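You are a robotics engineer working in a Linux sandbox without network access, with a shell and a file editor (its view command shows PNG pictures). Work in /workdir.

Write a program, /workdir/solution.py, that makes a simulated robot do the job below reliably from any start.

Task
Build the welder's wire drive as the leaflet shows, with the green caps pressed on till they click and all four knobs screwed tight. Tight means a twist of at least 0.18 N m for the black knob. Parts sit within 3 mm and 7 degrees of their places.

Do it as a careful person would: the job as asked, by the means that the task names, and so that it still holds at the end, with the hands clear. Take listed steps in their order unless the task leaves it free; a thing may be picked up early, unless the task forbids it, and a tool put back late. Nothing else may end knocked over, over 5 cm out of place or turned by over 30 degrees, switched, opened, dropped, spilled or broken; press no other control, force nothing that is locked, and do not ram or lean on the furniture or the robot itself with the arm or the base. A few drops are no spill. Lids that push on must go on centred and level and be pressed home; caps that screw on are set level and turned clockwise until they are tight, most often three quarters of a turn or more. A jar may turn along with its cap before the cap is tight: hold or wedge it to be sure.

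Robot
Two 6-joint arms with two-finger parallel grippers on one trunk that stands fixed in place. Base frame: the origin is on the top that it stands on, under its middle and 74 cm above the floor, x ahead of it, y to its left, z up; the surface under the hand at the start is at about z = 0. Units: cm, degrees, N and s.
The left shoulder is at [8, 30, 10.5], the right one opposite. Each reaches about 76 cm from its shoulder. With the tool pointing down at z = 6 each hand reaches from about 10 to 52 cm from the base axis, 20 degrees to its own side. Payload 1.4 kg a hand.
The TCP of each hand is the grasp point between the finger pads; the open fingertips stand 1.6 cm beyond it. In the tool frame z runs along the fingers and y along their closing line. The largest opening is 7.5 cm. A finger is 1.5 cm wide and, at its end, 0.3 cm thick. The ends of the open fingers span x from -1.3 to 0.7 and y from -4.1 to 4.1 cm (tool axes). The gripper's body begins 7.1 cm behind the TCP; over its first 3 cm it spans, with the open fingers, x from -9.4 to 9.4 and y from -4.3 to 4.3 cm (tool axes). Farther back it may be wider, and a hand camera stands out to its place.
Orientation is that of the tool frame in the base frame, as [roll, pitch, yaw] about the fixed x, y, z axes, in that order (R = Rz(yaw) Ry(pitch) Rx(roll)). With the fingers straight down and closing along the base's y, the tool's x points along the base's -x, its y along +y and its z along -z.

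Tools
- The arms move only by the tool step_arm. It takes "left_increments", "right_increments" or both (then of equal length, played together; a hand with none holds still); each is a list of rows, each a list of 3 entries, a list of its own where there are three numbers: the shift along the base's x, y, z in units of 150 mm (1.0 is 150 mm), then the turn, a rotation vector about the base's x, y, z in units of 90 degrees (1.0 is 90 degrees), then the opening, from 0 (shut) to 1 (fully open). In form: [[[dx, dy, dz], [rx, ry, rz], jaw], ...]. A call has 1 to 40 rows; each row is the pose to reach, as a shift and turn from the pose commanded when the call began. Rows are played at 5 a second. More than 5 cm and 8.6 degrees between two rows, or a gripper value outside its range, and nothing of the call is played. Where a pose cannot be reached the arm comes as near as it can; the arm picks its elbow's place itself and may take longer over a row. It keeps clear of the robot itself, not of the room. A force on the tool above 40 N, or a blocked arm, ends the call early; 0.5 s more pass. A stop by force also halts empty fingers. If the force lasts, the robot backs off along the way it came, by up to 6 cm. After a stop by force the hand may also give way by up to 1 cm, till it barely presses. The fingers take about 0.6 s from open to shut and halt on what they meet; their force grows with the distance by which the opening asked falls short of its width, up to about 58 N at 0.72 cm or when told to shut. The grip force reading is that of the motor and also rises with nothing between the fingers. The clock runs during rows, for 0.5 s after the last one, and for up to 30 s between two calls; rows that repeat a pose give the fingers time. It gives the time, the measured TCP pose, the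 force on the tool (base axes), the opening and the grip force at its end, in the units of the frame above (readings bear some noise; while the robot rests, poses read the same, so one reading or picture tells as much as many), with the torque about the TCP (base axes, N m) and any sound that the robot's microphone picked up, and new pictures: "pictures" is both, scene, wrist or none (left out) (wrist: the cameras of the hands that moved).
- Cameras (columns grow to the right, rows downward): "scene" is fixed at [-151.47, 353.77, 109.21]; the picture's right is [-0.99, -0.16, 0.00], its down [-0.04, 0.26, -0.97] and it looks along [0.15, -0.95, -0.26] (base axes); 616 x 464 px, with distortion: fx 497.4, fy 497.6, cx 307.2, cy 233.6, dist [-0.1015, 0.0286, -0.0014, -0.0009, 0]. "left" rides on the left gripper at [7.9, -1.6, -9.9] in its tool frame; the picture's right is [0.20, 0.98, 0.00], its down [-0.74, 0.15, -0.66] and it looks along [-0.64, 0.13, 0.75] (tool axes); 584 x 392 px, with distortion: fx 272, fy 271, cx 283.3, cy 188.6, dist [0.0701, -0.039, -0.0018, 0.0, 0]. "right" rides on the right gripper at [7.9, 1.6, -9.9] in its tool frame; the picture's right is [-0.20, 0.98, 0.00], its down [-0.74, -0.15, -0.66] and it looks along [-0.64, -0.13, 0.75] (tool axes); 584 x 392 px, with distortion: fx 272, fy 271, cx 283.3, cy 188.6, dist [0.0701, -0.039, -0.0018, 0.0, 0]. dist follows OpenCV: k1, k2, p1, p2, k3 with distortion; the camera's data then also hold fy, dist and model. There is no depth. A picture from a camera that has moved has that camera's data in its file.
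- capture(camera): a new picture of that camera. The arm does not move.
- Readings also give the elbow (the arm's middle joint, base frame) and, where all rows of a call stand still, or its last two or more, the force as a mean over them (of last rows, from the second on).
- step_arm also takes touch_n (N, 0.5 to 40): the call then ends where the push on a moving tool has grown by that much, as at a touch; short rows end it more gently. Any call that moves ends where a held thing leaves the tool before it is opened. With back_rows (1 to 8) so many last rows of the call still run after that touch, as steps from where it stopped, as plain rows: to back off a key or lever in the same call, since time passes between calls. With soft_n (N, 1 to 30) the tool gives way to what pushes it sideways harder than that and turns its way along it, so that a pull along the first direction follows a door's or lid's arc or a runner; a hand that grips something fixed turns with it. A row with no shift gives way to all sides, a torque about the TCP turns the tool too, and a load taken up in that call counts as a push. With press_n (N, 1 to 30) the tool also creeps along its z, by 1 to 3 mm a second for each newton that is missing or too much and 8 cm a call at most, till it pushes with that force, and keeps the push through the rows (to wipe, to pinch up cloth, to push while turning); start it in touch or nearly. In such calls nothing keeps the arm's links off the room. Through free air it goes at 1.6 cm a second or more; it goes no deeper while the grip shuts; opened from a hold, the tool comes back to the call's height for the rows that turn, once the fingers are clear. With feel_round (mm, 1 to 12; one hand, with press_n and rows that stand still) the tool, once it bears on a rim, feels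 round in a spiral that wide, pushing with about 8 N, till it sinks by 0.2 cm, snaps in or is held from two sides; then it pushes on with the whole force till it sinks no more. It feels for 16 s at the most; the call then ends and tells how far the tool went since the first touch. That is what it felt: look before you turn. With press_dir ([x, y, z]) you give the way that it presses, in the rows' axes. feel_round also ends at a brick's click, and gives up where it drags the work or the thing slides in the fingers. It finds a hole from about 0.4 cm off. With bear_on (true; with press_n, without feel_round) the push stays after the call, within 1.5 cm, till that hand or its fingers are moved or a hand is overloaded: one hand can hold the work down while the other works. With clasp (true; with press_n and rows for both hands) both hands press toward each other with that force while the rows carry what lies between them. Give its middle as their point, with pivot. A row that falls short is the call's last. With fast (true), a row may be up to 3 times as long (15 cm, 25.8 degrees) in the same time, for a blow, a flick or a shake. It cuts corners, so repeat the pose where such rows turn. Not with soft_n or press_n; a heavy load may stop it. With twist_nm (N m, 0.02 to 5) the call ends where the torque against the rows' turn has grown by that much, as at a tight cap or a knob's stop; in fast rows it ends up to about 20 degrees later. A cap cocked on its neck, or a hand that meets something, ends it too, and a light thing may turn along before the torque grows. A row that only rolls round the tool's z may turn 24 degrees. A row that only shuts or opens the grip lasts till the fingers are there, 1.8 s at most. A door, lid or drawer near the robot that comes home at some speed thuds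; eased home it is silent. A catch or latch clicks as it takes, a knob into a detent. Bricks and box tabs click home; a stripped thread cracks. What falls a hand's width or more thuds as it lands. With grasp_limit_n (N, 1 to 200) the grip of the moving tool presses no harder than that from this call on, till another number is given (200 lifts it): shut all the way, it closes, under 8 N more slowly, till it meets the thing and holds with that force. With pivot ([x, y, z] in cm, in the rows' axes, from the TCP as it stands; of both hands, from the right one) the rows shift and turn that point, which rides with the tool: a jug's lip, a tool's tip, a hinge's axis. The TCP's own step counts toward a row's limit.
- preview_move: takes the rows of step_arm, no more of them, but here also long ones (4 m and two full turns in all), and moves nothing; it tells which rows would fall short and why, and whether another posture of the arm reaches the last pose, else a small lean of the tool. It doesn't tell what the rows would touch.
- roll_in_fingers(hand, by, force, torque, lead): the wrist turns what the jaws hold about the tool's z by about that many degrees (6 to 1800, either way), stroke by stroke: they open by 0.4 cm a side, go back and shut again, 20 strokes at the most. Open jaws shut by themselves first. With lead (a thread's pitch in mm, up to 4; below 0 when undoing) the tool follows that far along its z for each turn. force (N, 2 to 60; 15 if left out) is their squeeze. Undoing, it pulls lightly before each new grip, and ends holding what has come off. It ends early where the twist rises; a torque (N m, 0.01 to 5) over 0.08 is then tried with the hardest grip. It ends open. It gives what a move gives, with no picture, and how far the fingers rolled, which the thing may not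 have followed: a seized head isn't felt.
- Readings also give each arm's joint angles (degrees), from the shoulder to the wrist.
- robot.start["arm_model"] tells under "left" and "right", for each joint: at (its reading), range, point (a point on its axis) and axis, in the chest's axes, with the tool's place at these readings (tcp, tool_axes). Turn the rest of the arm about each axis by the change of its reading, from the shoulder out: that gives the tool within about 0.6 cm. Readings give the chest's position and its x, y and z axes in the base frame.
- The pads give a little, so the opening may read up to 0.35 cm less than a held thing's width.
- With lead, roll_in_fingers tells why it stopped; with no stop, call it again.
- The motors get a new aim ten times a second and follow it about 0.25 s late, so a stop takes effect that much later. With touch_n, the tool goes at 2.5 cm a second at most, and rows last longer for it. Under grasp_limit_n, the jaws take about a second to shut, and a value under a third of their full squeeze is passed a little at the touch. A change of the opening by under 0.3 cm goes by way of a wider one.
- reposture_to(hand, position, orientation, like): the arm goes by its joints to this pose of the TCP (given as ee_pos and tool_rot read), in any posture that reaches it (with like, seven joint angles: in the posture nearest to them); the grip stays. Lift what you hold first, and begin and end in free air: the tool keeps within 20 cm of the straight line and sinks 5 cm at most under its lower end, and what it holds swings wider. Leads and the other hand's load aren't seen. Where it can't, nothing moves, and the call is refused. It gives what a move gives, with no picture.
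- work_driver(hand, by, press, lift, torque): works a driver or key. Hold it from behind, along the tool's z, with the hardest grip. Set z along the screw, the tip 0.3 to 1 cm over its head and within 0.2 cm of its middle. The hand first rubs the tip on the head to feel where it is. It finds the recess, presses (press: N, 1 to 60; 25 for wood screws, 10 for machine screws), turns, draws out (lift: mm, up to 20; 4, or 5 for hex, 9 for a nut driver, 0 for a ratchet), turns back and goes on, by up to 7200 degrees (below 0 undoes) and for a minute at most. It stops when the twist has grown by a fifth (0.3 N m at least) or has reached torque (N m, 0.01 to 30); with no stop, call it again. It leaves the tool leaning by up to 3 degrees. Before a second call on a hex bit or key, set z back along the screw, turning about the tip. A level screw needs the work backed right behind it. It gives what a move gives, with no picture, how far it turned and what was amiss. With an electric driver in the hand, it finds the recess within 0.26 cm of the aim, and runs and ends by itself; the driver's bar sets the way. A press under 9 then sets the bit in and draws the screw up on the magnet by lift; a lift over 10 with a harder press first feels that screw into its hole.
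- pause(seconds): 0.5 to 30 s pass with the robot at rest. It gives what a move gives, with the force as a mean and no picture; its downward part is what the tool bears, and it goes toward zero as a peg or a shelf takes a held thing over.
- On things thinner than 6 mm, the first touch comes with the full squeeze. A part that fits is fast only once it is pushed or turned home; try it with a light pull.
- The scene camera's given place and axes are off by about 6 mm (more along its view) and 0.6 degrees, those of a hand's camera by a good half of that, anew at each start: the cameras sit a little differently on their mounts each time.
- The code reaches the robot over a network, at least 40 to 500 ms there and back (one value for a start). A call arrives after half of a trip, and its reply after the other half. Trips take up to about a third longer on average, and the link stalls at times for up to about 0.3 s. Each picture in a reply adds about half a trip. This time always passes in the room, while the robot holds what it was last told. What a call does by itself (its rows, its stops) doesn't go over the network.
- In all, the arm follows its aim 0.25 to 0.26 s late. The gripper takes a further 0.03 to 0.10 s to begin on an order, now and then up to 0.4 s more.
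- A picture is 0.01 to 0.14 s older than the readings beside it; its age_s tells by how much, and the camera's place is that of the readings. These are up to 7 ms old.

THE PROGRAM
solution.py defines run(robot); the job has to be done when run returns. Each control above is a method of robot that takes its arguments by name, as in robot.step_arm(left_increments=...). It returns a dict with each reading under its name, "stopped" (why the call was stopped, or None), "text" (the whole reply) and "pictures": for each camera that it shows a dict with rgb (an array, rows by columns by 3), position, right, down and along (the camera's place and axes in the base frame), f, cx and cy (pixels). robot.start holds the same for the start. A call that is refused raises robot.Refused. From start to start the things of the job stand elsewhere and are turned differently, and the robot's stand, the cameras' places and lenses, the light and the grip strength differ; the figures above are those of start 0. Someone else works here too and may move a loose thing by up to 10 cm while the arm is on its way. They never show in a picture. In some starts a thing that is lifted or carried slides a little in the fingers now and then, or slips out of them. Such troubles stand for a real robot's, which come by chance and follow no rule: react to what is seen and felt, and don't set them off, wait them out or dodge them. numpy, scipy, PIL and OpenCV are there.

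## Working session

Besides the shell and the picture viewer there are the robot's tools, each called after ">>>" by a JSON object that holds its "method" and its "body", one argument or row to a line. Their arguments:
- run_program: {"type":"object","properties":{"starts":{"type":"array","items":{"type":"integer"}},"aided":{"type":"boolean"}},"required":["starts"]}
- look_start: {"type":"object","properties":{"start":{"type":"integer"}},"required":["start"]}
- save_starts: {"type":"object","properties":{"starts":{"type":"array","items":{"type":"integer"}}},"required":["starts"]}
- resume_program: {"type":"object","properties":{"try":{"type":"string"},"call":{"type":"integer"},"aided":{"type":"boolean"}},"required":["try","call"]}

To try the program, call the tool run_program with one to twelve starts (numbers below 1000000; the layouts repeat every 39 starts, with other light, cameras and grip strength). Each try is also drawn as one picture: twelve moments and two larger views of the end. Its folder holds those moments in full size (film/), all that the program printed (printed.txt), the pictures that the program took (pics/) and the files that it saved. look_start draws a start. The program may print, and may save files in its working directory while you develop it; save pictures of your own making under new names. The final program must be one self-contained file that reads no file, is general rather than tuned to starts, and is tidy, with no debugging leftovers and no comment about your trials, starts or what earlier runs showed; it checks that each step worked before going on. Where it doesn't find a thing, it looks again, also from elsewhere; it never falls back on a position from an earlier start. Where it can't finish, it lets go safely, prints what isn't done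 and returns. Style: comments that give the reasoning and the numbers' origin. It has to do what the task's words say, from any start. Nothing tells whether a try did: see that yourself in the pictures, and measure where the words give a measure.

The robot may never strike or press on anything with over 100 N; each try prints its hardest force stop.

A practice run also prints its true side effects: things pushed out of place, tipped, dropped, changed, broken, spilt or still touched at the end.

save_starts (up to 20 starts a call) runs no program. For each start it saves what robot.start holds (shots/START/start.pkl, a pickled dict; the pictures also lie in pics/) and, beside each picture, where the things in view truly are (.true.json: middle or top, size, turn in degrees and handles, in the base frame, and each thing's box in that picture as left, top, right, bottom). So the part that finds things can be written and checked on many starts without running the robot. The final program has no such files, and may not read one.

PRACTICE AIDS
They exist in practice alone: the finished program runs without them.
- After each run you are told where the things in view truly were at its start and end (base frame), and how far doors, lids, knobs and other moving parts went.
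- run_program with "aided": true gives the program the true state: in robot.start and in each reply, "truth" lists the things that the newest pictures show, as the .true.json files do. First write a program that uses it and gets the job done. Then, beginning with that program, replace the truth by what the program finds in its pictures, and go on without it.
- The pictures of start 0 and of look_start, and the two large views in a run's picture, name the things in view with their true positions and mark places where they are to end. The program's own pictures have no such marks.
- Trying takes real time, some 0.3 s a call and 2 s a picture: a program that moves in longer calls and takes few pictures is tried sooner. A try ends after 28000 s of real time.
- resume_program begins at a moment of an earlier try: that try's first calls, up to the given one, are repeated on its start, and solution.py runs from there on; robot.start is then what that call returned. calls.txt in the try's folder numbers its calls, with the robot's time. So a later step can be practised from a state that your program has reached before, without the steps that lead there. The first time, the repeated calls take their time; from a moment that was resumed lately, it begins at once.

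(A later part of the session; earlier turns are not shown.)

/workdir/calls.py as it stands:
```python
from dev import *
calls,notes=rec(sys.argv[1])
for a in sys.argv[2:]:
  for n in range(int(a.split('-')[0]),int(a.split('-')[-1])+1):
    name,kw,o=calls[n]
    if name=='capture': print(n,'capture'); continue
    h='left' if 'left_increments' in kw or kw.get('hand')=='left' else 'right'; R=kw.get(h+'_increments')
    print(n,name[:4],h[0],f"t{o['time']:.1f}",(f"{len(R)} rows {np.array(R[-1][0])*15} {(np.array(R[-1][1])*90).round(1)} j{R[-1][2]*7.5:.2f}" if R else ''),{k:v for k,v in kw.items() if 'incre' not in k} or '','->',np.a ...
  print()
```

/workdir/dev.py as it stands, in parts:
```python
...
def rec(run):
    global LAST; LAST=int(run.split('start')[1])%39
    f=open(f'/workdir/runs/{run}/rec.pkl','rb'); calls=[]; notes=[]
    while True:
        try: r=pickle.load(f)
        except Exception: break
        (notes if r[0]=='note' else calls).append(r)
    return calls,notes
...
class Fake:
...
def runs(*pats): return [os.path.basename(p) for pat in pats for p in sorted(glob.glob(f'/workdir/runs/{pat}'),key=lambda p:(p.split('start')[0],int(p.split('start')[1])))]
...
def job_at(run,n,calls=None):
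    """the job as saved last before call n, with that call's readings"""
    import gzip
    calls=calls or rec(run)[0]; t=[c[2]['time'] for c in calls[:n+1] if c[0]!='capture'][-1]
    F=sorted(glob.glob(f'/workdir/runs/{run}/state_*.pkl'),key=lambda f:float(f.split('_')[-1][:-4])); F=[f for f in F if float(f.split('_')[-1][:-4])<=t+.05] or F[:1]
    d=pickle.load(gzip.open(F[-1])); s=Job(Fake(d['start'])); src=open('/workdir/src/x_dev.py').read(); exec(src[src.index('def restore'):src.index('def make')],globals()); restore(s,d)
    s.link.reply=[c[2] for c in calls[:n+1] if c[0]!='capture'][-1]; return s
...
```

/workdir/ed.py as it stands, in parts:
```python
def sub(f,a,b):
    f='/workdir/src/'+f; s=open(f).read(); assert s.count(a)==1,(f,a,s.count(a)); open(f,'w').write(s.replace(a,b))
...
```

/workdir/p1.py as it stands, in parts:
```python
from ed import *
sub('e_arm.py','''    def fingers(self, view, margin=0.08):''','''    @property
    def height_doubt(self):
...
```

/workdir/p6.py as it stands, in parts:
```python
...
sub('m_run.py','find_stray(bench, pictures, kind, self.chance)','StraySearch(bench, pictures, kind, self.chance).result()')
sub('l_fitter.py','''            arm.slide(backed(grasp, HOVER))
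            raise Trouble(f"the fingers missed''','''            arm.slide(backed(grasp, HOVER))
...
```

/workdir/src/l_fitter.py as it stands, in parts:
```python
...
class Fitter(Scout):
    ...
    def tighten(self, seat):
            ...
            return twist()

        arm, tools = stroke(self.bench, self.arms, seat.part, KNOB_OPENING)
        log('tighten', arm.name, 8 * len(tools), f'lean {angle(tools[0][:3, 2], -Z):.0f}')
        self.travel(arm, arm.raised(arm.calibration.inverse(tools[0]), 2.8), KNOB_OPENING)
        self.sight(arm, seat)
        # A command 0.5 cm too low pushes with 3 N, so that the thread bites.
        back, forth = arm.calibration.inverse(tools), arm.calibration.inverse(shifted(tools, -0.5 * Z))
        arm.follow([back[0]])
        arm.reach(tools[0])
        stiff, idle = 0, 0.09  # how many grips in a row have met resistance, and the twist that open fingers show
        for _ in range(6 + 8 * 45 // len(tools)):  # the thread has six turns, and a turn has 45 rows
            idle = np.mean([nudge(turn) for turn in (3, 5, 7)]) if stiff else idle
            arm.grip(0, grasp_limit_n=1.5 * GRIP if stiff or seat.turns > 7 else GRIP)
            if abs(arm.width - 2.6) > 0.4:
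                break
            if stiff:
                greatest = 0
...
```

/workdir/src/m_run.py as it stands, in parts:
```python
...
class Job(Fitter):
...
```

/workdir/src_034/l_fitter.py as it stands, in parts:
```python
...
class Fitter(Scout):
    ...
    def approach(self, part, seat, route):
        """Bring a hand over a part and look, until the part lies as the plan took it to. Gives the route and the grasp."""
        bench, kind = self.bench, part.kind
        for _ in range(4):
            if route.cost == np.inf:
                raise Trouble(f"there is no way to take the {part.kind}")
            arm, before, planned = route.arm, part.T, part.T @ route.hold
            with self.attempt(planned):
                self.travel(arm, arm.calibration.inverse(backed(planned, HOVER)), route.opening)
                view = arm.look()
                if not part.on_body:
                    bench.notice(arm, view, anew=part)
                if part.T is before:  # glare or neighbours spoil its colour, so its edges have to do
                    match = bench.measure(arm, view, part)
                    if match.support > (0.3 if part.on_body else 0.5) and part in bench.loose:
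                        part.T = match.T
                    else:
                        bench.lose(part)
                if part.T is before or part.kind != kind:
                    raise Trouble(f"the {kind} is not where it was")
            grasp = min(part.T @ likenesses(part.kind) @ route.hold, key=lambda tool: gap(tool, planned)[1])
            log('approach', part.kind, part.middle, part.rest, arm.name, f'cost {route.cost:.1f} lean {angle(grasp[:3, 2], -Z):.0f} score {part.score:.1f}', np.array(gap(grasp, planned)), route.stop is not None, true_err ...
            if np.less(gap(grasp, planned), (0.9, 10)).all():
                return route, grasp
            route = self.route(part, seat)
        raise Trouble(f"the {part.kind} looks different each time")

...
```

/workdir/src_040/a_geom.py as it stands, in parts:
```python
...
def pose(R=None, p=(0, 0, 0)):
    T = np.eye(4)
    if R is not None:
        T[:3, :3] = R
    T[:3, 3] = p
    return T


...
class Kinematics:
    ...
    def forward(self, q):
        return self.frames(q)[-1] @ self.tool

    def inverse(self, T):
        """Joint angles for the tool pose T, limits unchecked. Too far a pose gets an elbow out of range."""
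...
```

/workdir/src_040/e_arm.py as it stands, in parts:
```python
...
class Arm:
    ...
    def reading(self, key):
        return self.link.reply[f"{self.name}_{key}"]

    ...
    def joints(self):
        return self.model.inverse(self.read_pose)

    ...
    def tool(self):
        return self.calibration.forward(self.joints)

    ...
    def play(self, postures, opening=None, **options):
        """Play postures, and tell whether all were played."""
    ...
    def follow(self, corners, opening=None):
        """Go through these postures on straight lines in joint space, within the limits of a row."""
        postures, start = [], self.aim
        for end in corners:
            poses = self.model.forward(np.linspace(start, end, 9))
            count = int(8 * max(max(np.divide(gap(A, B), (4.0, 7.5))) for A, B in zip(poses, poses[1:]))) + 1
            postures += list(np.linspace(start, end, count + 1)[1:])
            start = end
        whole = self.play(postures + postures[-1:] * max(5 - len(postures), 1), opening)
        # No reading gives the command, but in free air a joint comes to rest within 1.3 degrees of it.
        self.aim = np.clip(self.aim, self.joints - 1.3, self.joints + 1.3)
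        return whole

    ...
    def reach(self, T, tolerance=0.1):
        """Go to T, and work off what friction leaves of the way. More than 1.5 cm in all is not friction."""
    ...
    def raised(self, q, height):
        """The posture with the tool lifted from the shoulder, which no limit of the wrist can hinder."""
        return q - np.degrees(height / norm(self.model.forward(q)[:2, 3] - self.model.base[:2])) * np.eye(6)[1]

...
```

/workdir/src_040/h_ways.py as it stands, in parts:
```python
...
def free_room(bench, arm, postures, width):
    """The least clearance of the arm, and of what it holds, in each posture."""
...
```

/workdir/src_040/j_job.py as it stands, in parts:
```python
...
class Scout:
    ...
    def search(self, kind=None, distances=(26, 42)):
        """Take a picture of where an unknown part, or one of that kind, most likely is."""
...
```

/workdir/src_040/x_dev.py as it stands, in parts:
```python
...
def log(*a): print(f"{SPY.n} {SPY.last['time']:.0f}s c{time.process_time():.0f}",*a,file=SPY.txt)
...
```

```bash
cd /workdir && python calls.py 040_start186 934-942 | cut -c1-220; python calls.py 040_start171 684-689 | cut -c1-200;  RAW=1 python see.py 040_start186 851 935 938; cat src/h_ways.py
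```

```text
934 step r t1602.0 11 rows [-11.78  20.2    8.68] [-0.7 -0.4 15.2] j0.00  -> [ 42.22 -46.56  16.85] [-179.3   38.6  147.4] w 2.6 33.7 F [6.8, -9.5, 2.4] [0.26, -0.02, -0.15] 
935 capture
936 step r t1603.5 1 rows [0. 0. 0.] [ 0. -0.  0.] j0.00  -> [ 40.01 -45.12  13.07] [-178.2   29.4  148.8] w 2.6 34.2 F [3.8, -7.5, -8.5] [-0.01, -0.14, -0.2] 
937 step r t1608.4 20 rows [-25.79  34.35 -11.12] [-4.3 21.3 59. ] j0.00  -> [12.42 -7.74  2.17] [-171.7    0.6 -148.3] w 2.55 30.4 F [5.9, -6.1, 10.4] [0.19, -0.38, -0.07] 
938 capture
939 step r t1610.3 6 rows [ 2.81 -2.65 -0.23] [ 9.3 -8.2 -0.2] j0.00  -> [12.78 -7.91  1.3 ] [ 178.6    8.6 -149.1] w 2.55 30.3 F [-0.5, 2.0, 3.7] [0.11, -0.11, -0.04] 
940 step r t1611.7 4 rows [-0.01 -0.04 -1.31] [-0.  0. -0.] j0.00  -> [12.79 -7.9   1.21] [ 177.8    8.9 -148.8] w 2.55 30.4 F [-0.6, 0.7, 16.2] [0.08, -0.27, -0.05] 
941 step r t1613.3 5 rows [0.02 0.11 4.34] [ 0.1 -0.   0. ] j0.00  -> [12.01 -9.62  3.65] [-179.6    5.5 -148.5] w 2.55 30.5 F [0.1, -0.5, -1.9] [0.01, 0.01, 0.04] 
942 step r t1619.3 25 rows [  0.76 -46.33  -0.46] [ 11.7  -3.4 -60.4] j0.00  -> [ 12.92 -55.54   3.37] [168.7   9.3 149.5] w 2.55 30.4 F [-0.7, 0.2, 1.0] [0.02, 0.01, -0.02] 

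684 capture
685 step r t1161.7 5 rows [ 0.11  0.13 -2.64] [-4.   3.5 -0. ] j3.70  -> [29.47 -9.25 13.5 ] [-173.9   -1.5  -19.8] w 3.68 0.7 F [-3.7, -2.4, 11.2] [-0.14, 0.18, -0.05] 
686 step r t1162.7 2 rows [-0.33 -0.38 -0.88] [-0.8  0.7 -0. ] j3.70  -> [29.42 -9.25 13.49] [-174.    -1.8  -19.4] w 3.67 0.0 F [-1.5, 1.3, 16.2] [-0.29, 0.28, -0.03] 
687 step r t1164.6 1 rows [0. 0. 0.] [-0.  0.  0.] j0.00 {'grasp_limit_n': 40} -> [ 29.06 -10.25  13.3 ] [-176.2   -1.9  -19.6] w 0.0 39.2 F [-4.1, 0.9, 15.1] [-0.13, 0.18, -0.05] 
688 step r t1165.7 1 rows [0. 0. 0.] [-0.  0.  0.] j3.70  -> [29.68 -8.81 13.56] [-172.9   -2.7  -19.3] w 3.7 0.0 F [-3.4, 1.2, 14.9] [-0.38, 0.28, -0.08] 
689 step r t1167.3 5 rows [-0.24 -0.28  3.69] [ 5.6 -4.9  0. ] j3.70  -> [28.95 -9.5  14.1 ] [-170.7   -3.4  -19. ] w 3.7 0.0 F [0.1, 3.1, 0.7] [0.01, -0.04, 0.03] 



# ----------------------------------------------------------------------------
# Planning: ways through free air, and places to look from.
# ----------------------------------------------------------------------------
PARK = np.array([0, -29, 84, 50, 90, 0.0])  # joint angles with the hand high up and drawn in
STRETCHED = 40  # with the elbow straighter than this, the calibration is off by a cm or more


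@functools.lru_cache(maxsize=None)
def trunk_balls(other):
    """The feet of the arms and of the mast between them, that mast, and the other arm, which is parked whenever this one works."""
    feet = np.vstack([box([x], side * other.model.base[1] + np.array([-y, y]), [z])
                      for side in (1, -1) for x, y, z in ((6, 6.9, 3), (2.6, 4.4, 0.5))] + [circle(1.3, 1.7, 4)])
    mast = box([-1.5], [0], np.arange(7, 60, 4))
    points, radii = other.balls(PARK, 7, as_read=True)
    return np.vstack([feet, mast, points[radii > 1]]), np.r_[[4.4] * len(feet), [3.9] * len(mast), radii[radii > 1] + 1.5]


def own_room(bench, arm, postures, width):
    """The clearance from the rest of the robot, which it guards by its readings. The sizes are fitted to its refusals."""
    points, radii = arm.balls(postures, width + 1.2, as_read=True)
    trunk, sizes = trunk_balls(bench.arms[arm is bench.arms[0]])
    rest = np.hstack([points[:, :4], np.broadcast_to(trunk, (len(points), *trunk.shape))])
    moving = np.r_[ELBOW + 2:HAND, HAND:len(radii) - COARSE:3, -COARSE:0]  # a third of the fine finger balls will do
    apart = np.array([cdist(one[moving], other) for one, other in zip(points, rest)])
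    apart[:, radii[moving] < 0.8, 4:12] += 1.0  # it lets the fingers' blades come that much nearer to the arms' feet
    return (apart - radii[moving, None] - np.r_[radii[:4], sizes]).min((1, 2))


def free_room(bench, arm, postures, width):
    """The least clearance of the arm, and of what it holds, in each posture."""
    points, radii = arm.bulk(postures, round(width))
    if arm.held:
        load = apply(arm.calibration.forward(postures) @ inv(arm.hold), arm.held.shape.corners[::5])
        points, radii = np.hstack([points, load]), np.r_[radii, np.zeros(load.shape[1])]
    room = np.minimum(bench.clearance(points, reach=8), bench.floor.above_ground(points)) - radii
    return np.minimum(room.min(1), own_room(bench, arm, postures, round(width)) + 0.5)


def plan_way(bench, arm, end, width, room=2.5):
    """The corners of a short way to a posture that keeps `room` from everything, except near its ends.

    The wrist cannot keep the fingers upright high above the table, so the way rises at the shoulder.
    """
    start, rise = arm.aim, -np.eye(6)[1]
    ways = [[start + a * rise, end + b * rise, end] for a, b in sorted(itertools.product((0, 7, 15, 26), repeat=2), key=sum)]
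    for a, b, drawn_in in itertools.product((7, 18), (7, 18), ((10, 65, 80), (-15, 60, 65))):
        ways.append([start + a * rise, *(np.r_[q[0], drawn_in, 90, q[5] / 2] for q in (start, end)), end + b * rise, end])
    shortfalls = []
    for way in ways:
        postures = np.vstack([np.linspace(a, b, int(abs((b - a) / [3, 3, 3, 6, 6, 12]).max()) + 2)
                              for a, b in zip([start] + way, way)])
        clear, tips = free_room(bench, arm, postures, width), arm.model.forward(postures)[:, :3, 3]
        wanted = np.min([clear[n] - 0.4 + 0.25 * np.linalg.norm(tips - tips[n], axis=1) for n in (0, -1)], 0)
        shortfalls.append((np.minimum(wanted, room) - clear).max() + 99 * (arm.model.margin(np.array(way[1:])).min() < 0))
        if shortfalls[-1] <= 0:
            return way
    if min(shortfalls) > 0.6 * room and end is not PARK:
        raise Trouble(f"no free way for the {arm.name} arm")
    return ways[np.argmin(shortfalls)]


def viewpoints(bench, arm, points, weights, distances, chance, room=3.0):
    """Random free postures that look at these points, with how well each sees each point (0 for not at all)."""
    count = 1500
    aims = points[chance.choice(len(points), count, p=weights / weights.sum())]
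    leans = np.c_[heading(aims - arm.base), -chance.uniform(-10, 55, count), chance.normal(0, 12, count)]
    tools = np.tile(np.eye(4), (count, 1, 1))
    tools[:, :3, :3] = (Rotation.from_euler("ZYX", leans, degrees=True).as_matrix() @ DOWN
                        @ Rotation.from_rotvec(np.outer(chance.uniform(-115, 115, count), Z), degrees=True).as_matrix())
    # The aim goes into that half of the picture which the fingers leave free.
    ahead = apply(arm.mount, np.outer(chance.uniform(*distances, count), unit((0, -0.22, 1))))
    tools[:, :3, 3] = aims - apply(tools, ahead[:, None])[:, 0]
    postures = arm.calibration.inverse(tools)
    steep = unit(apply(tools, arm.mount[:3, 3]) - aims)[:, 2] > 0.55
    chosen = np.flatnonzero((arm.model.margin(postures) > 4) & steep & (postures[:, 2] > STRETCHED))[:120]
    if len(chosen):
        chosen = chosen[free_room(bench, arm, postures[chosen], arm.opening) > room][:50]
    fingers = gripper(round(arm.opening), arm.mirror), np.eye(4)
    free = ~grown(np.pad(arm.view.seen_from(arm.mount).silhouette(*fingers)[1:-1, 1:-1], 1, constant_values=True), 14)
    result = []
    for n in chosen:
        view = arm.view.seen_from(tools[n] @ arm.mount)
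        shown = view.sample(free, points, False) & view.shows(points, [(BULK, bench.body, 0)])
        result.append((postures[n], shown * np.minimum(distances[0] * 1.3 / np.linalg.norm(points - view.eye, axis=1), 1) ** 3))
    return result
```

View /workdir/pics/m.png

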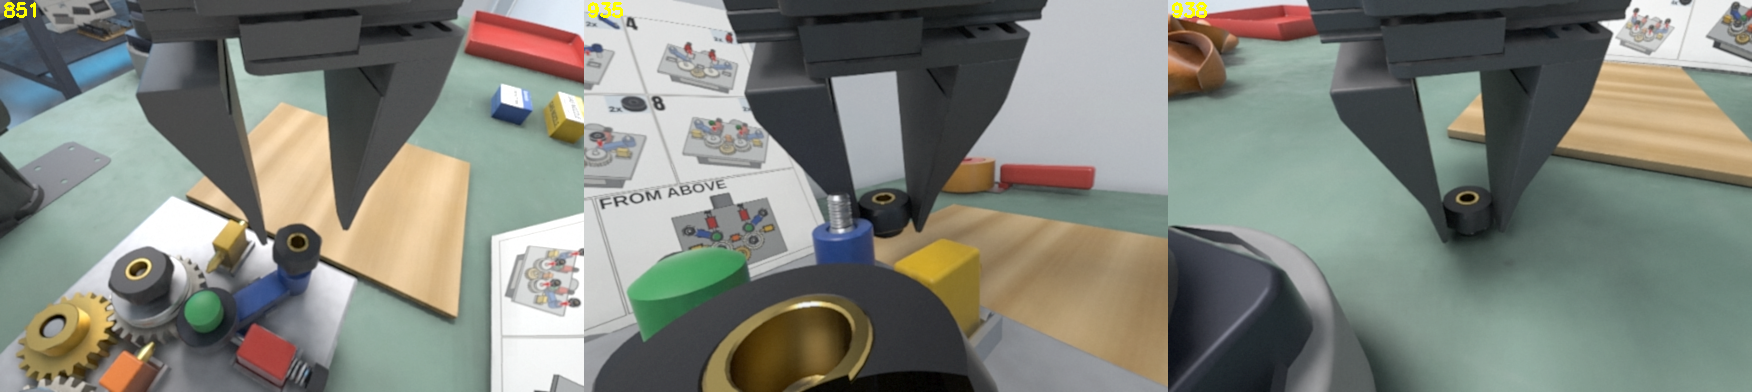

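```bash
cd /workdir && python calls.py 040_start186 928-933 | cut -c1-200; cat > t84.py <<'E'
from dev import *
run='040_start186'; calls,notes=rec(run); s=job_at(run,932,calls); a=s.bench.arms[0]; b=s.bench
np.set_printoptions(precision=1,suppress=True)
T0=a.read_pose; print(a.joints, b.body[:3,3])
for sh,r,j in calls[934][1]['right_increments']:
    T=pose(Rotation.from_rotvec(np.array(r)*90,degrees=True).as_matrix()@T0[:3,:3],T0[:3,3]+np.array(sh)*15); q=a.model.inverse(T); C=a.calibration.forward(q)
    print(q,C[:3,3],(C@a.mount)[:3,3],free_room(b,a,q[None],2.6))
for n in 934,936,937:
    s.link.reply=calls[n][2]; print(n,a.joints,a.reading('joint angles'),a.tool[:3,3],(a.tool@a.mount)[:3,3],free_room(b,a,a.joints[None],2.6))
print(calls[934][2]['text'][-300:]); p=next(iter(calls[935][2]['pictures'].values())); print(p['position'],p['age_s'],calls[935][2].get('time'))
E
python t84.py
```

```text
928 step r t1594.2 2 rows [-0.01  0.01  0.07] [-0.1 -0.  -0. ] j4.30  -> [ 47.66 -61.74   2.86] [180.   14.8 136.5] w 4.26 0.1 F [1.7, -1.2, 2.6] [-0.01, 0.03, 0.03] 
929 step r t1595.2 2 rows [-0.13  0.06 -0.04] [ 0.2  0.2 -0.1] j4.30  -> [ 47.31 -61.5    3.14] [180.   14.9 136.5] w 4.26 0.1 F [-8.2, 6.5, -2.8] [-0.06, -0.06, 0.0] 
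930 step r t1596.1 2 rows [-0.02 -0.02 -0.14] [ 0.2  0.2 -0.1] j4.30  -> [ 47.47 -61.7    2.85] [-180.    14.6  136.4] w 4.26 0.1 F [5.3, -4.0, 4.0] [-0.02, 0.04, -0.03] 
931 step r t1598.0 1 rows [0. 0. 0.] [-0. -0.  0.] j0.00 {'grasp_limit_n': 40} -> [ 47.31 -61.64   3.07] [-179.8   14.5  136.4] w 2.6 34.0 F [-5.6, 3.6, 0.5] [-0.05, -0.06, 0.0] 
932 step r t1599.0 1 rows [-0.11  0.15  0.89] [-0.1 -0.1  0.1] j0.00  -> [ 46.7  -61.15   3.26] [-179.9   12.8  136.3] w 2.6 33.8 F [3.4, -1.7, -0.6] [-0.05, -0.01, -0.08] 
933 capture

[-37.5  63.2  28.6  75.6  91.5   6.1] [ 28.5 -33.9   6.2]
[-37.5  63.2  28.6  75.6  91.5   6.1] [ 42.9 -62.2   3.8] [ 36.3 -53.5  10. ] [-0.2]
[-35.4  56.2  36.9  74.1  91.6   6.2] [ 42.8 -59.8   6. ] [ 36.  -51.3  12.2] [1.5]
[-33.3  49.   45.6  72.5  91.7   6.4] [ 42.3 -57.2   8. ] [ 35.2 -48.9  14.1] [3.6]
[-31.2  41.7  54.5  70.7  91.8   6.6] [ 41.4 -54.5   9.6] [ 34.1 -46.5  15.8] [4.5]
[-29.1  34.4  63.5  69.   91.9   6.8] [ 40.1 -51.7  11. ] [ 32.5 -44.   17.1] [5.4]
[-27.   27.1  72.5  67.2  92.    7. ] [ 38.4 -49.   12. ] [ 30.5 -41.5  18.1] [4.2]
[-24.8  19.8  81.5  65.4  92.1   7.2] [ 36.3 -46.3  12.6] [ 28.2 -39.1  18.7] [3.8]
[-22.7  12.5  90.6  63.6  92.2   7.3] [ 34.  -43.8  12.8] [ 25.6 -36.8  18.9] [1.7]
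[-20.6   5.2  99.6  61.8  92.3   7.5] [ 31.4 -41.3  12.6] [ 22.8 -34.6  18.6] [1.3]
[-20.6   5.2  99.6  61.8  92.3   7.5] [ 31.4 -41.3  12.6] [ 22.8 -34.6  18.6] [1.3]
[-20.6   5.2  99.6  61.8  92.3   7.5] [ 31.4 -41.3  12.6] [ 22.8 -34.6  18.6] [1.3]
934 [-22.6   2.7  97.5  41.7  96.9   7.9] [-22.6, 2.7, 0.0, 97.5, 41.7, 96.9, 7.9] [ 38.2 -46.9  18.9] [ 28.9 -38.6  19.8] [7.1]
936 [-22.1   4.8 100.3  46.   96.2   7.9] [-22.1, 4.8, 0.0, 100.3, 46.0, 96.2, 7.9] [ 36.3 -45.5  14.6] [ 27.1 -37.5  17.5] [4.2]
937 [ 71.7   8.  120.6  56.3  96.7  40.4] [71.7, 7.9, 0.0, 120.6, 56.3, 96.7, 40.4] [ 6.9 -3.3  2.3] [-2.  -6.1 10.6] [0.6]

right_width: 2.6
right_finger_force: 33.7
right_joint angles: [-22.6, 2.7, 0.0, 97.5, 41.7, 96.9, 7.9]
right_elbow: [9.01, -31.2, 36.89]
right joints allow a turn about the tool's z of: [110.0, -130.0]
chest position: [0.01, 0.0, 10.5]
chest axes: [[1.0, 0.0, 0.0], [0.0, 1.0, 0.0], [0.0, 0.0, 1.0]]
[ 32.8 -38.4  19.6] 0.019 None
```

```bash
cd /workdir && cat > t85.py <<'E'
from dev import *
np.set_printoptions(precision=1,suppress=True)
for run in runs('040*'):
    calls,notes=rec(run); s=Job(Fake(calls[0][2])); out=[]
    for a in s.bench.arms:
        s.link.reply=calls[0][2]; T=a.read_pose; E=[]
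        for n,(name,kw,o) in enumerate(calls):
            if name!='step_arm' or f'{a.name}_increments' not in kw: continue
            sh,r,_=kw[f'{a.name}_increments'][-1]; s.link.reply=o
            T=pose(Rotation.from_rotvec(np.array(r)*90,degrees=True).as_matrix()@T[:3,:3],T[:3,3]+np.array(sh)*15)
            if o['stopped'] or 'out of reach' in o['text']: T=a.read_pose
            if len(kw[f'{a.name}_increments'])>=8 and 'twist_nm' not in kw: E.append((abs(a.model.inverse(T)-a.joints).max(),n))
        if E: E=np.array(E); out.append((np.percentile(E[:,0],[50,95,100]).round(1).tolist(),E[E[:,0]>2.5][:4].round().astype(int).tolist()))
    print(run,*out)
E
python t85.py
```

```text
040_start156 ([0.5, 0.9, 1.1], []) ([0.5, 1.1, 1.5], [])
040_start158 ([0.5, 1.3, 1.9], []) ([0.9, 0.9, 0.9], [])
040_start163 ([0.6, 1.4, 2.2], []) ([0.6, 2.0, 2.3], [])
040_start165 ([0.4, 1.5, 2.2], []) ([0.5, 0.8, 0.9], [])
040_start167 ([1.5, 3.3, 9.5], [[3, 34], [3, 253], [3, 266], [3, 296]]) ([0.4, 0.4, 0.4], [])
040_start169 ([0.6, 1.2, 1.7], []) ([0.5, 2.3, 3.0], [[3, 856], [3, 883], [3, 904], [3, 909]])
040_start171 ([0.5, 1.6, 3.2], [[3, 656], [3, 824]]) ([0.7, 1.5, 2.6], [[3, 956]])
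040_start177 ([0.7, 2.3, 2.8], [[3, 637], [3, 663]]) ([0.5, 1.0, 1.4], [])
040_start179 ([0.5, 1.4, 1.7], []) ([0.4, 0.4, 0.4], [])
040_start185 ([0.5, 0.9, 2.0], []) ([0.7, 0.7, 0.7], [])
040_start186 ([0.7, 1.9, 20.0], [[4, 488], [3, 491], [5, 493], [20, 934]]) ([0.4, 0.4, 0.4], [])
040_start188 ([0.4, 2.6, 2.9], [[3, 743], [3, 758], [3, 763], [3, 781]]) ([0.4, 0.4, 0.4], [])
```

```bash
cd /workdir && python - <<'E'
from ed import *
sub('e_arm.py','''        # No reading gives the command, but in free air a joint comes to rest within 1.3 degrees of it.
''','''        last = self.aim
        while abs(self.joints - last).max() > (3 if last is self.aim else 0.3):  # it has been pushed aside, and is not yet at rest
            last = self.joints
            self.play([self.aim] * 5)
        # No reading gives the command, but in free air a joint comes to rest within 1.3 degrees of it.
''')
sub('e_arm.py','''        last = self.aim
        while abs(self.joints - last).max() > (3 if last is self.aim else 0.3):  # it has been pushed aside, and is not yet at rest
            last = self.joints
            self.play([self.aim] * 5)
''','''        for _ in range(4):
            if abs(self.joints - self.aim).max() > 3:  # it has been pushed aside, and has yet to swing back
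                self.play([self.aim] * 5)
''')
sub('l_fitter.py','''        arm.follow([back[0]])
''','''        arm.reach(arm.calibration.forward(arm.raised(back[0], 2.3)), 0.15)
        arm.follow([back[0]])
''')
E
python t60.py 040_start179 445 steel; python t60.py 040_start179 353 steel;  python see.py 040_start179 351 353 355 427 443 445 456; python calls.py 040_start179 444-454 | cut -c1-190
```

```text
[ 50.67 -81.44   0.62] 0 caution 1 hand inf seat inf
[ 50.67 -81.44   0.62] 0 caution 0.7 hand 13.84175631963755 seat 20.694686630807045
    11.4 right 3.7 0.4 48 [-49.  66.  37.  26.  90.  -9.] [False  True]
    16.2 right 3.7 0.0 48 [-49.  66.  37.  25.  90.  -9.] [False  True]
444 step r t814.9 9 rows [15.09 -1.15 -8.35] [  7.2 -36.3 -18.6] j5.20  -> [ 46.81 -79.03   6.97] [-166.4   51.1  146.7] w 5.18 0.1 F [-3.0, 2.9, -0.6] [-0.01, 0.03, 0.02] 
445 capture
446 step r t817.2 4 rows [ 1.46 -1.72 -1.71] [-0.3  4.8 -1.5] j5.20  -> [ 48.33 -80.77   5.19] [-163.4   47.7  147.3] w 5.18 0.0 F [0.5, -1.0, -1.2] [0.02, 0.03, -0.01] 
447 step r t818.3 2 rows [ 0.08  0.06 -0.09] [0.2 0.3 0.1] j5.20  -> [ 48.54 -80.78   5.28] [-163.2   47.6  147.5] w 5.18 0.1 F [-2.2, 3.3, -1.1] [-0.05, -0.06, 0.02] 
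448 step r t819.4 2 rows [-0.02  0.06 -0.13] [0.2 0.2 0.1] j5.20  -> [ 48.54 -80.69   5.11] [-163.4   47.   147.3] w 5.18 0.0 F [-1.0, 1.6, 0.0] [0.02, -0.01, 0.0] 
449 step r t820.3 1 rows [ 0.33 -0.59 -0.51] [-0.2 -0.3 -0.1] j5.20  -> [ 48.8  -81.26   4.41] [-163.1   47.1  147.5] w 5.18 0.0 F [3.1, -2.5, 0.2] [-0.01, 0.03, -0.02] 
450 step r t821.1 1 rows [-0.1  -0.12  0.12] [-0.4 -0.3 -0.3] j5.20  -> [ 48.64 -81.27   3.84] [-163.3   46.9  147.3] w 5.18 0.0 F [-3.8, 4.9, -0.3] [-0.02, -0.1, -0.05] 
451 step r t823.6 1 rows [0. 0. 0.] [ 0.  0. -0.] j0.00 {'grasp_limit_n': 40} -> [ 48.77 -81.23   4.38] [-162.9   47.3  147.7] w 0.0 31.3 F [-0.8, 1.1, -0.4] [0.01, 0.01, 0.01] 
452 step r t824.9 1 rows [0. 0. 0.] [ 0.  0. -0.] j5.20  -> [ 48.78 -81.23   4.33] [-163.    47.3  147.6] w 5.15 0.0 F [-0.6, -0.5, 0.6] [0.02, -0.04, 0.02] 
453 step r t826.4 4 rows [-1.36  2.21  2.45] [0.3 0.1 0.2] j5.20  -> [ 47.17 -79.06   6.21] [-163.3   46.4  147.6] w 5.15 0.1 F [8.2, -9.1, -0.3] [0.0, -0.01, 0.0] 
454 step r t828.0 5 rows [ 0.06 -0.07  2.42] [-1.7 -1.5  0. ] j5.20  -> [ 47.44 -79.16   8.77] [-162.5   48.7  148.2] w 5.15 0.1 F [2.2, -1.2, -0.1] [0.02, 0.02, 0.0] 
```

View /workdir/pics/m.png

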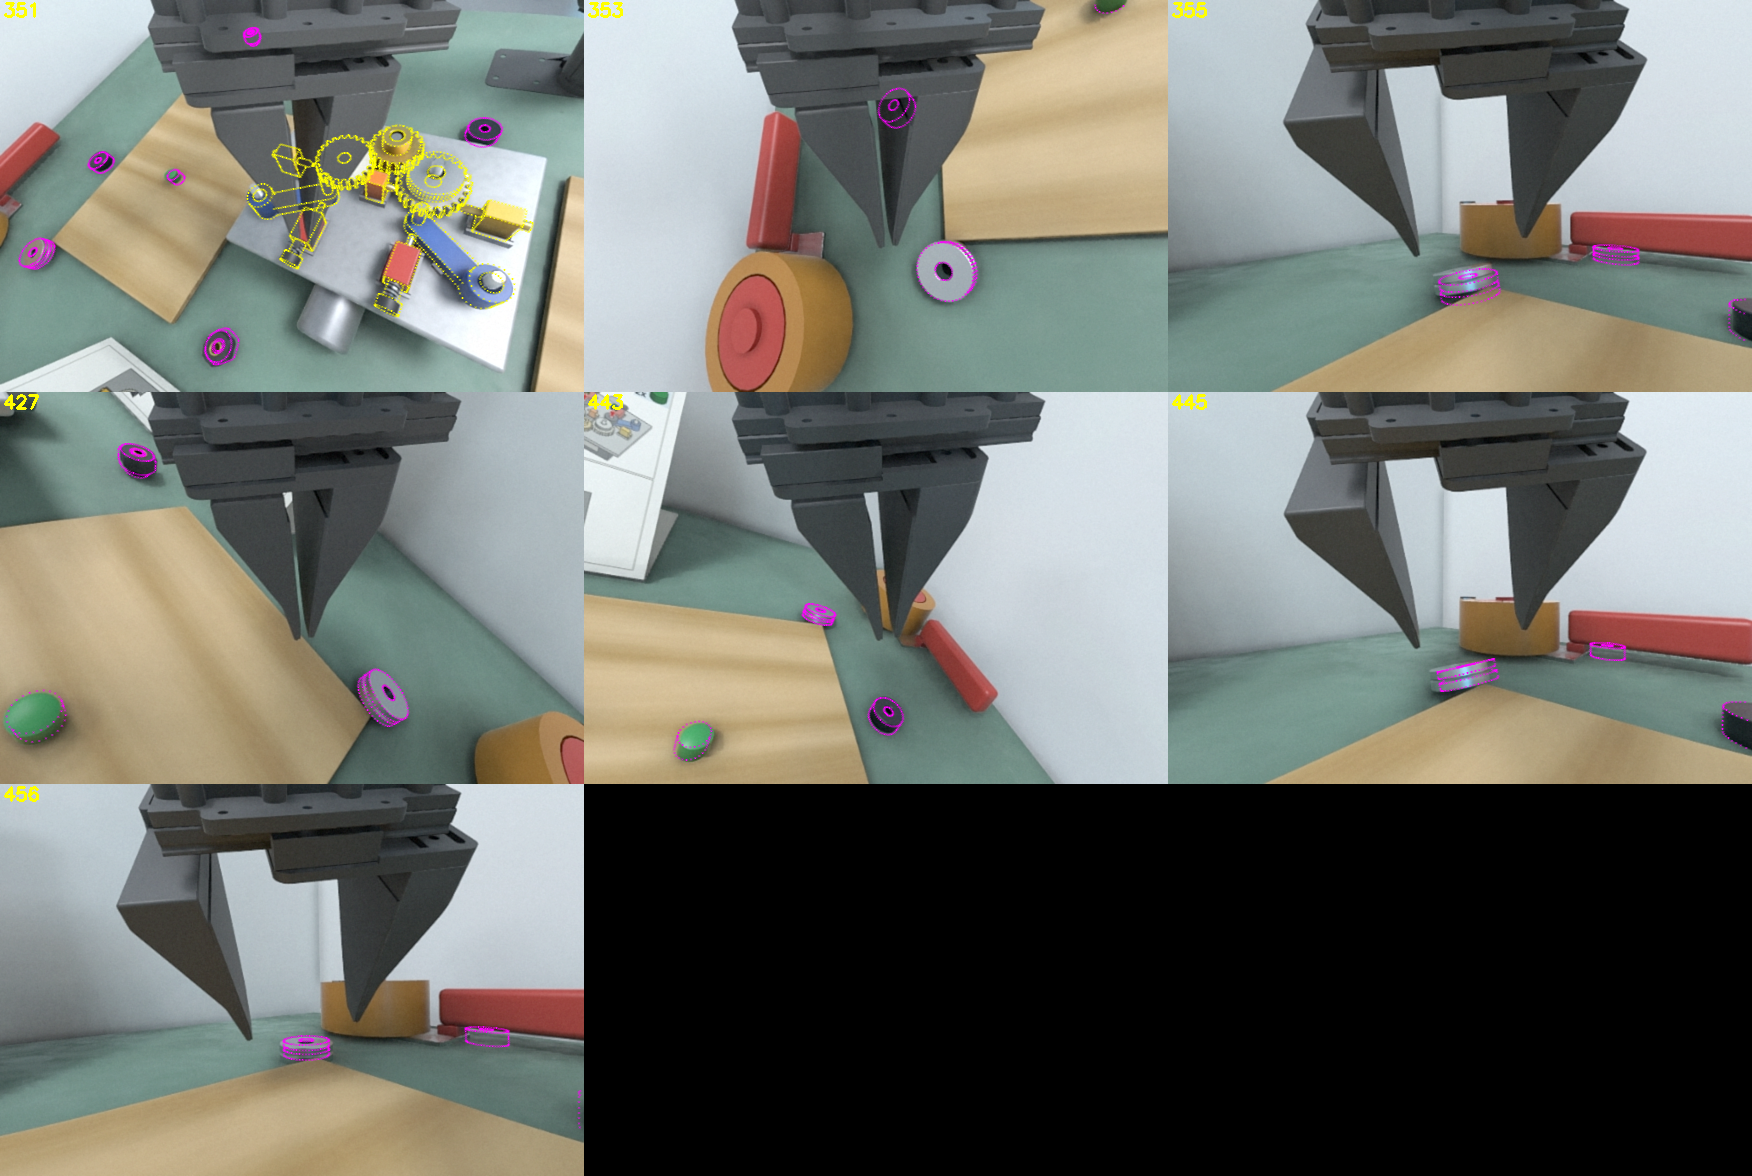

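```bash
cd /workdir && awk '$1>=440' runs/040_start167/log.txt | grep -E "approach|at grasp|>>" | cut -c1-330 | head -24; python see.py 040_start167 442 444 450 465 490 508 ; ls runs | grep -E "start(11|50|128|89|167)$"
```

```text
444 740s c127 approach cap [ 13.92 -37.18   0.68] 0 right cost 22.4 lean 25 score 12.3 [0.3  0.53] False 
445 742s c127    >> None | right hand out of reach, approached as far as the arm can: row 2 (row 2: the arm would meet the robot's body; short by 0.9 cm and 0.0 degrees)
445 742s c127   at grasp [-0.05 -0.03 -3.93]
465 879s c186 approach cap [ 13.87 -37.2    0.68] 0 right cost 27.2 lean 28 score 10.4 [0.24 0.24] False 
466 881s c186    >> None | right hand out of reach, approached as far as the arm can: row 3 (row 3: the arm would meet the robot's body; short by 0.7 cm and 0.0 degrees)
466 881s c186   at grasp [-0.24 -0.32 -3.55]
468 882s c186    >> None | right hand out of reach, approached as far as the arm can: row 1 (row 1: the arm would meet the robot's body; short by 0.4 cm and 1.0 degrees)
491 1169s c325 approach cap [ 14.01 -37.23   0.66] 0 right cost 21.7 lean 19 score 8.3 [0.55 0.04] True 
492 1170s c325    >> None | right hand out of reach, approached as far as the arm can: row 2 (row 2: the arm would meet the robot's body; short by 0.7 cm and 0.0 degrees)
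492 1170s c325   at grasp [-0.24 -0.07 -3.16]
499 1242s c361 approach cap [ 14.05 -37.17   0.65] 0 right cost 30.4 lean 14 score 9.5 [1.63 0.03] True 
508 1319s c389 approach cap [ 14.01 -37.23   0.67] 0 right cost 34.8 lean 19 score 7.8 [0.64 0.3 ] True 
509 1321s c389    >> None | right hand out of reach, approached as far as the arm can: row 3 (row 3: the arm would meet the robot's body; short by 1.2 cm and 0.0 degrees)
509 1321s c389   at grasp [-0.05 -0.16 -2.94]
516 1400s c424 approach cap [ 13.87 -37.21   0.69] 0 right cost 47.1 lean 28 score 13.7 [0.15 1.59] False 
517 1402s c424    >> None | right hand out of reach, approached as far as the arm can: row 3 (row 3: the arm would meet the robot's body; short by 0.4 cm and 0.0 degrees)
517 1402s c424   at grasp [-0.17 -0.44 -3.5 ]
519 1404s c424    >> None | right hand out of reach, approached as far as the arm can: row 1 (row 1: the arm would meet the robot's body; short by 0.4 cm and 1.0 degrees)
534 1597s c514 approach cap [ 14.01 -37.25   0.67] 0 right cost 55.5 lean 19 score 10.3 [0.56 0.35] True 
535 1599s c514    >> None | right hand out of reach, approached as far as the arm can: row 2 (row 2: the arm would meet the robot's body; short by 0.9 cm and 0.0 degrees)
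535 1599s c514   at grasp [-0.15  0.05 -3.34]
544 1684s c554 approach cap [ 14.06 -37.44   0.66] 0 right cost 79.7 lean 38 score 6.6 [0.28 0.9 ] True 
546 1687s c555    >> None | right hand out of reach, approached as far as the arm can: row 2 (row 2: the arm would meet the robot's body; short by 0.6 cm and 0.0 degrees)
546 1687s c555   at grasp [ 0.03 -0.17 -1.2 ]
022_start50
023_start50
024_start50
025_start50
026_start50
027_start50
028_start50
029_start50
030_start50
031_start50
034_start128
036_start128
040_start167
```

View /workdir/pics/m.png

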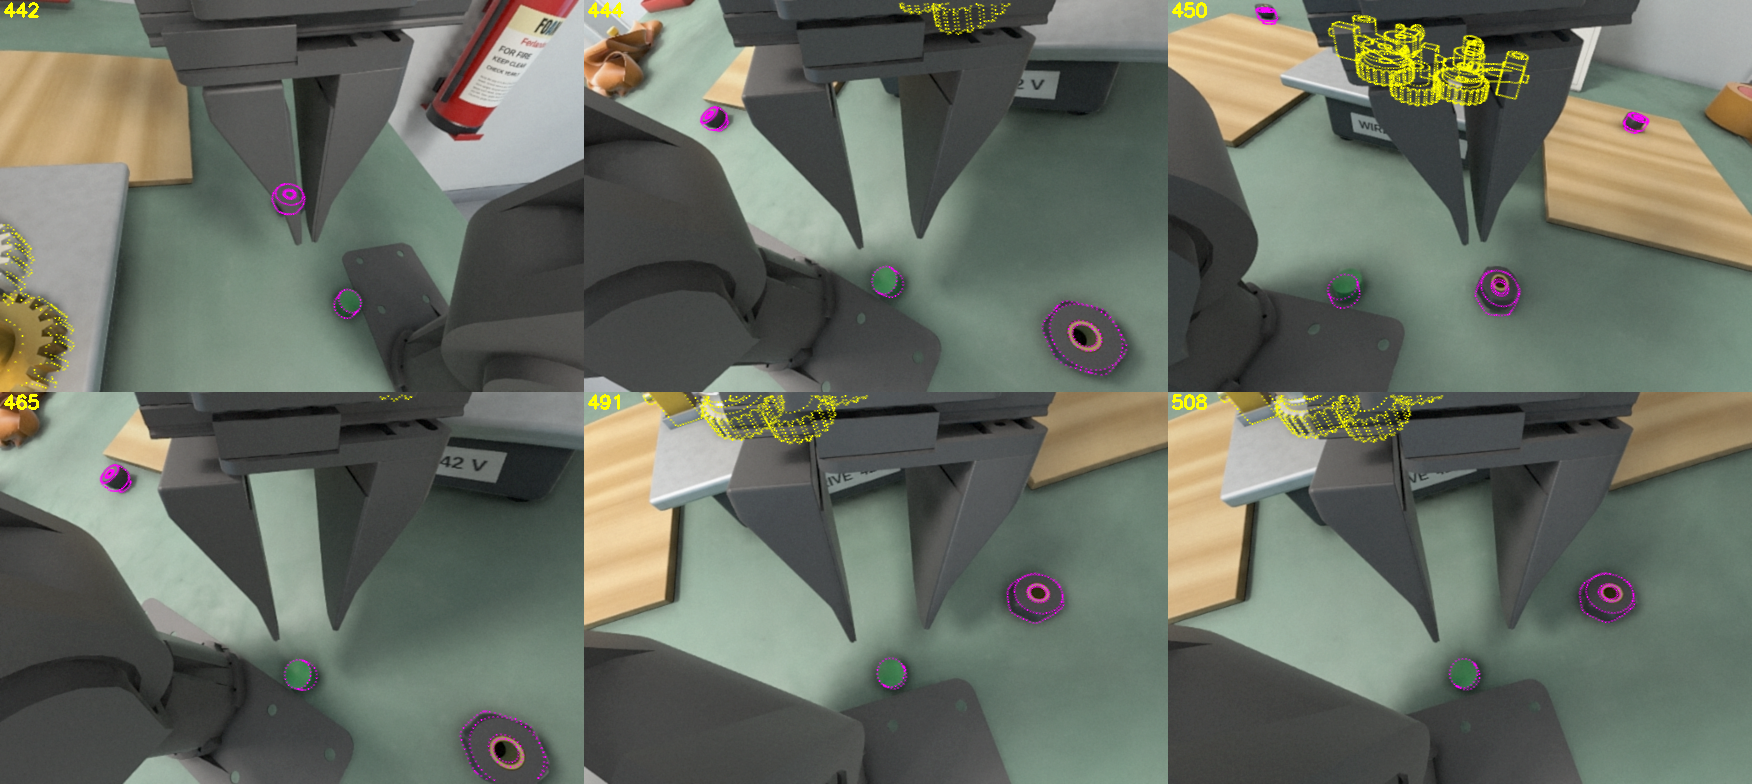

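```bash
cd /workdir && cat > t86.py <<'E'
import glob,re
for f in sorted(glob.glob('runs/03[2-8]*/log.txt')+glob.glob('runs/040*/log.txt')):
    last=None; out=[]
    for l in open(f):
        w=l.split()[3:]
        if w[:1]==['approach']:
            m=re.search(r'\[(.*?)\].*cost (\S+) lean (\d+)',l); last=(w[1][:4],[round(float(x)) for x in m[1].split()[:2]],round(float(m[2])),int(m[3]))
        elif last and w[:1] in (['hold'],['TROUBLE']):
            if last[2]>12: out.append(' '.join(map(str,last)).replace(', ',',')+(' ok' if w[0]=='hold' else ' MISS'))
            last=None
    if out: print(f[5:-8],int(f[:-8].split('start')[1])%39,'|'.join(out[:5]))
E
python t86.py; python calls.py 040_start167 443-448 | cut -c1-150;  python calls.py 040_start167 544-551 | cut -c1-150; sed -n '/^class Kinematics/,$p' src/a_geom.py | grep -A12 "def margin"
```

```text
032_start17 17 knob [23,7] 14 27 ok
032_start20 20 cap [29,4] 21 45 ok|cap [12,-64] 13 0 ok
032_start22 22 tens [21,-44] 17 7 ok|tens [34,-30] 16 45 ok
032_start25 25 yell [52,44] 16 7 ok|yell [22,57] 13 30 ok
032_start26 26 yell [34,-65] 14 38 ok|oran [37,-53] 16 0 ok
032_start27 27 yell [53,24] 20 23 MISS|yell [53,24] 24 22 MISS|yell [53,25] 24 38 ok|yell [26,-12] 13 30 ok|knob [44,-5] 14 14 ok
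032_start28 28 yell [36,27] 14 30 ok
032_start29 29 tens [49,-28] 23 15 ok|tens [12,-64] 14 30 ok
033_start29 29 gear [18,-37] 16 30 ok|tens [50,-27] 24 15 ok|tens [14,-63] 15 45 MISS|tens [14,-64] 19 45 ok
033_start30 30 yell [48,0] 24 38 ok|yell [22,-14] 18 0 ok|yell [13,-61] 13 45 MISS|yell [12,-60] 13 30 MISS|yell [12,-60] 17 30 MISS
033_start32 32 tens [43,-60] 24 15 ok|tens [24,-16] 14 45 ok|knob [30,-79] 13 27 ok
033_start37 37 arm [43,-26] 17 15 ok|arm [14,3] 14 38 ok|oran [18,-40] 22 38 MISS|oran [18,-40] 22 38 MISS|oran [18,-40] 22 16 ok
033_start80 2 yell [50,-47] 16 8 ok|knob [46,-48] 15 13 ok
034_start118 1 yell [50,31] 17 7 ok|yell [22,50] 13 30 ok
034_start124 7 oran [48,-25] 23 15 MISS|oran [48,-25] 25 0 MISS|oran [48,-25] 25 45 ok|oran [10,-5] 14 45 ok
034_start132 15 tens [8,-43] 15 30 ok
034_start140 23 arm [58,-72] 13 45 MISS|arm [57,-72] 18 52 MISS|arm [57,-72] 13 45 MISS|arm [58,-72] 18 45 MISS|arm [58,-71] 23 53 MISS
034_start143 26 oran [36,-54] 16 8 ok
034_start146 29 tens [49,-28] 22 22 ok|tens [12,-64] 18 8 ok|tens [13,-64] 14 45 ok|cap [44,-85] 16 50 MISS|cap [44,-85] 21 50 MISS
034_start147 30 yell [48,0] 24 38 MISS|yell [47,1] 23 30 MISS|yell [48,2] 25 30 MISS|yell [47,1] 30 30 MISS|yell [47,2] 38 30 MISS
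034_start148 31 cap [20,-32] 18 21 ok
037_start140 23 arm [59,-73] 16 53 ok|arm [23,4] 14 3 MISS|arm [23,4] 16 8 ok|arm [12,-62] 14 15 ok
038_start147 30 yell [48,0] 24 38 ok|yell [12,-8] 17 7 ok
040_start158 2 yell [50,-47] 17 8 ok|knob [40,-47] 23 38 ok
040_start163 7 oran [49,-25] 20 22 ok|oran [40,-28] 14 30 ok
040_start165 9 cap [52,19] 15 15 ok
040_start167 11 cap [14,-37] 22 25 MISS|cap [14,-37] 27 28 MISS|cap [14,-37] 22 19 MISS|cap [14,-37] 30 14 MISS|cap [14,-37] 35 19 MISS
040_start169 13 cap [15,-27] 15 30 ok
040_start171 15 knob [52,-31] 13 21 ok|knob [28,25] 16 45 ok
040_start177 21 tens [9,2] 14 8 ok|knob [48,42] 14 8 ok
040_start179 23 arm [59,-72] 17 53 ok|stee [50,-81] 40 46 MISS|stee [54,-85] 47 68 MISS
040_start185 29 tens [49,-28] 24 30 ok|tens [13,-64] 19 15 ok|tens [12,-64] 18 45 ok|cap [44,-85] 14 50 ok|cap [13,-63] 22 30 ok
040_start186 30 yell [12,-60] 18 0 ok|yell [12,-60] 13 45 ok
040_start188 32 tens [40,-22] 22 0 ok|tens [40,-22] 14 45 ok|knob [5,-6] 13 30 ok|knob [30,-79] 15 25 ok
443 step r t740.4 32 rows [-0.98  1.44 -4.17] [ 29.9  -4.5 137. ] j2.60  -> [ 12.62 -37.96   5.72] [ 162.8   -4.9 -132.8] w 2.59 0.0 F [-0.4, 1.0, -1.
444 capture
445 step r t742.5 4 rows [-1.32  0.51 -2.42] [-0.   0.  -0.5] j2.60  -> [ 12.24 -37.75   4.99] [ 162.5   -4.8 -132.6] w 2.59 0.1 F [0.1, -0.2, 0.7] [-
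446 step r t743.3 1 rows [0. 0. 0.] [ 0.  0. -0.] j2.60  -> [ 12.24 -37.75   4.98] [ 162.5   -4.8 -132.6] w 2.59 0.0 F [1.0, -1.1, 0.1] [-0.01, 0.02, 
447 step r t744.0 1 rows [ 0.15 -0.15  0.54] [ 0.1 -0.1 -0.1] j2.60  -> [ 12.46 -37.91   5.33] [ 162.6   -4.5 -133. ] w 2.59 0.0 F [0.8, 0.4, -1.1] [-
448 step r t745.6 5 rows [ 0.88 -0.45  1.93] [ -6.4 -12.5   0. ] j2.60  -> [ 13.36 -38.21   7.43] [ 175.8   -0.1 -133.7] w 2.59 0.0 F [0.1, -1.7, 1.4]

544 capture
545 step r t1686.0 4 rows [-0.72  1.3  -2.13] [0.  0.1 0.9] j2.60  -> [  9.49 -39.86   1.32] [157.3 -21.3 162.3] w 2.65 0.0 F [0.3, 0.3, 1.4] [0.04, 0
546 step r t1687.0 3 rows [-0.42  1.02 -1.44] [ 0. -0.  0.] j2.60  -> [  9.34 -39.49   0.81] [157.4 -21.3 162.6] w 2.65 0.0 F [2.0, -5.8, 6.6] [0.02, 
547 step r t1687.8 1 rows [-0.  0.  0.] [0. 0. 0.] j2.60  -> [  9.34 -39.49   0.81] [157.4 -21.3 162.6] w 2.65 0.1 F [2.4, -5.9, 7.4] [-0.02, 0.01, 0.
548 step r t1689.2 1 rows [0. 0. 0.] [-0. -0.  0.] j0.00 {'grasp_limit_n': 40} -> [  9.36 -39.31   0.46] [157.4 -21.4 162.3] w 0.0 17.6 F [0.8, -0.7, 
549 step r t1690.2 1 rows [0. 0. 0.] [-0. -0.  0.] j2.60  -> [  9.54 -38.6    0.72] [155.6 -21.4 161.9] w 2.57 0.0 F [2.4, -1.0, 4.1] [-0.08, -0.05, 0
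550 step r t1691.5 4 rows [ 0.86 -1.73  2.68] [ 0.3 -0.1 -0.6] j2.60  -> [ 10.27 -40.63   2.83] [156.6 -21.1 161.4] w 2.59 0.1 F [-0.3, 2.0, -0.4] [-0
551 step r t1693.1 5 rows [ 0.6  -1.08  2.19] [-10.4  -5.8   0. ] j2.60  -> [ 10.94 -41.86   5.22] [164.2 -12.1 159.6] w 2.59 0.0 F [1.1, -0.7, 1.0] [

    def margin(self, q):
        """Degrees left to the nearest joint limit."""
        return np.minimum(q - self.range[:, 0], self.range[:, 1] - q).min(-1)
```

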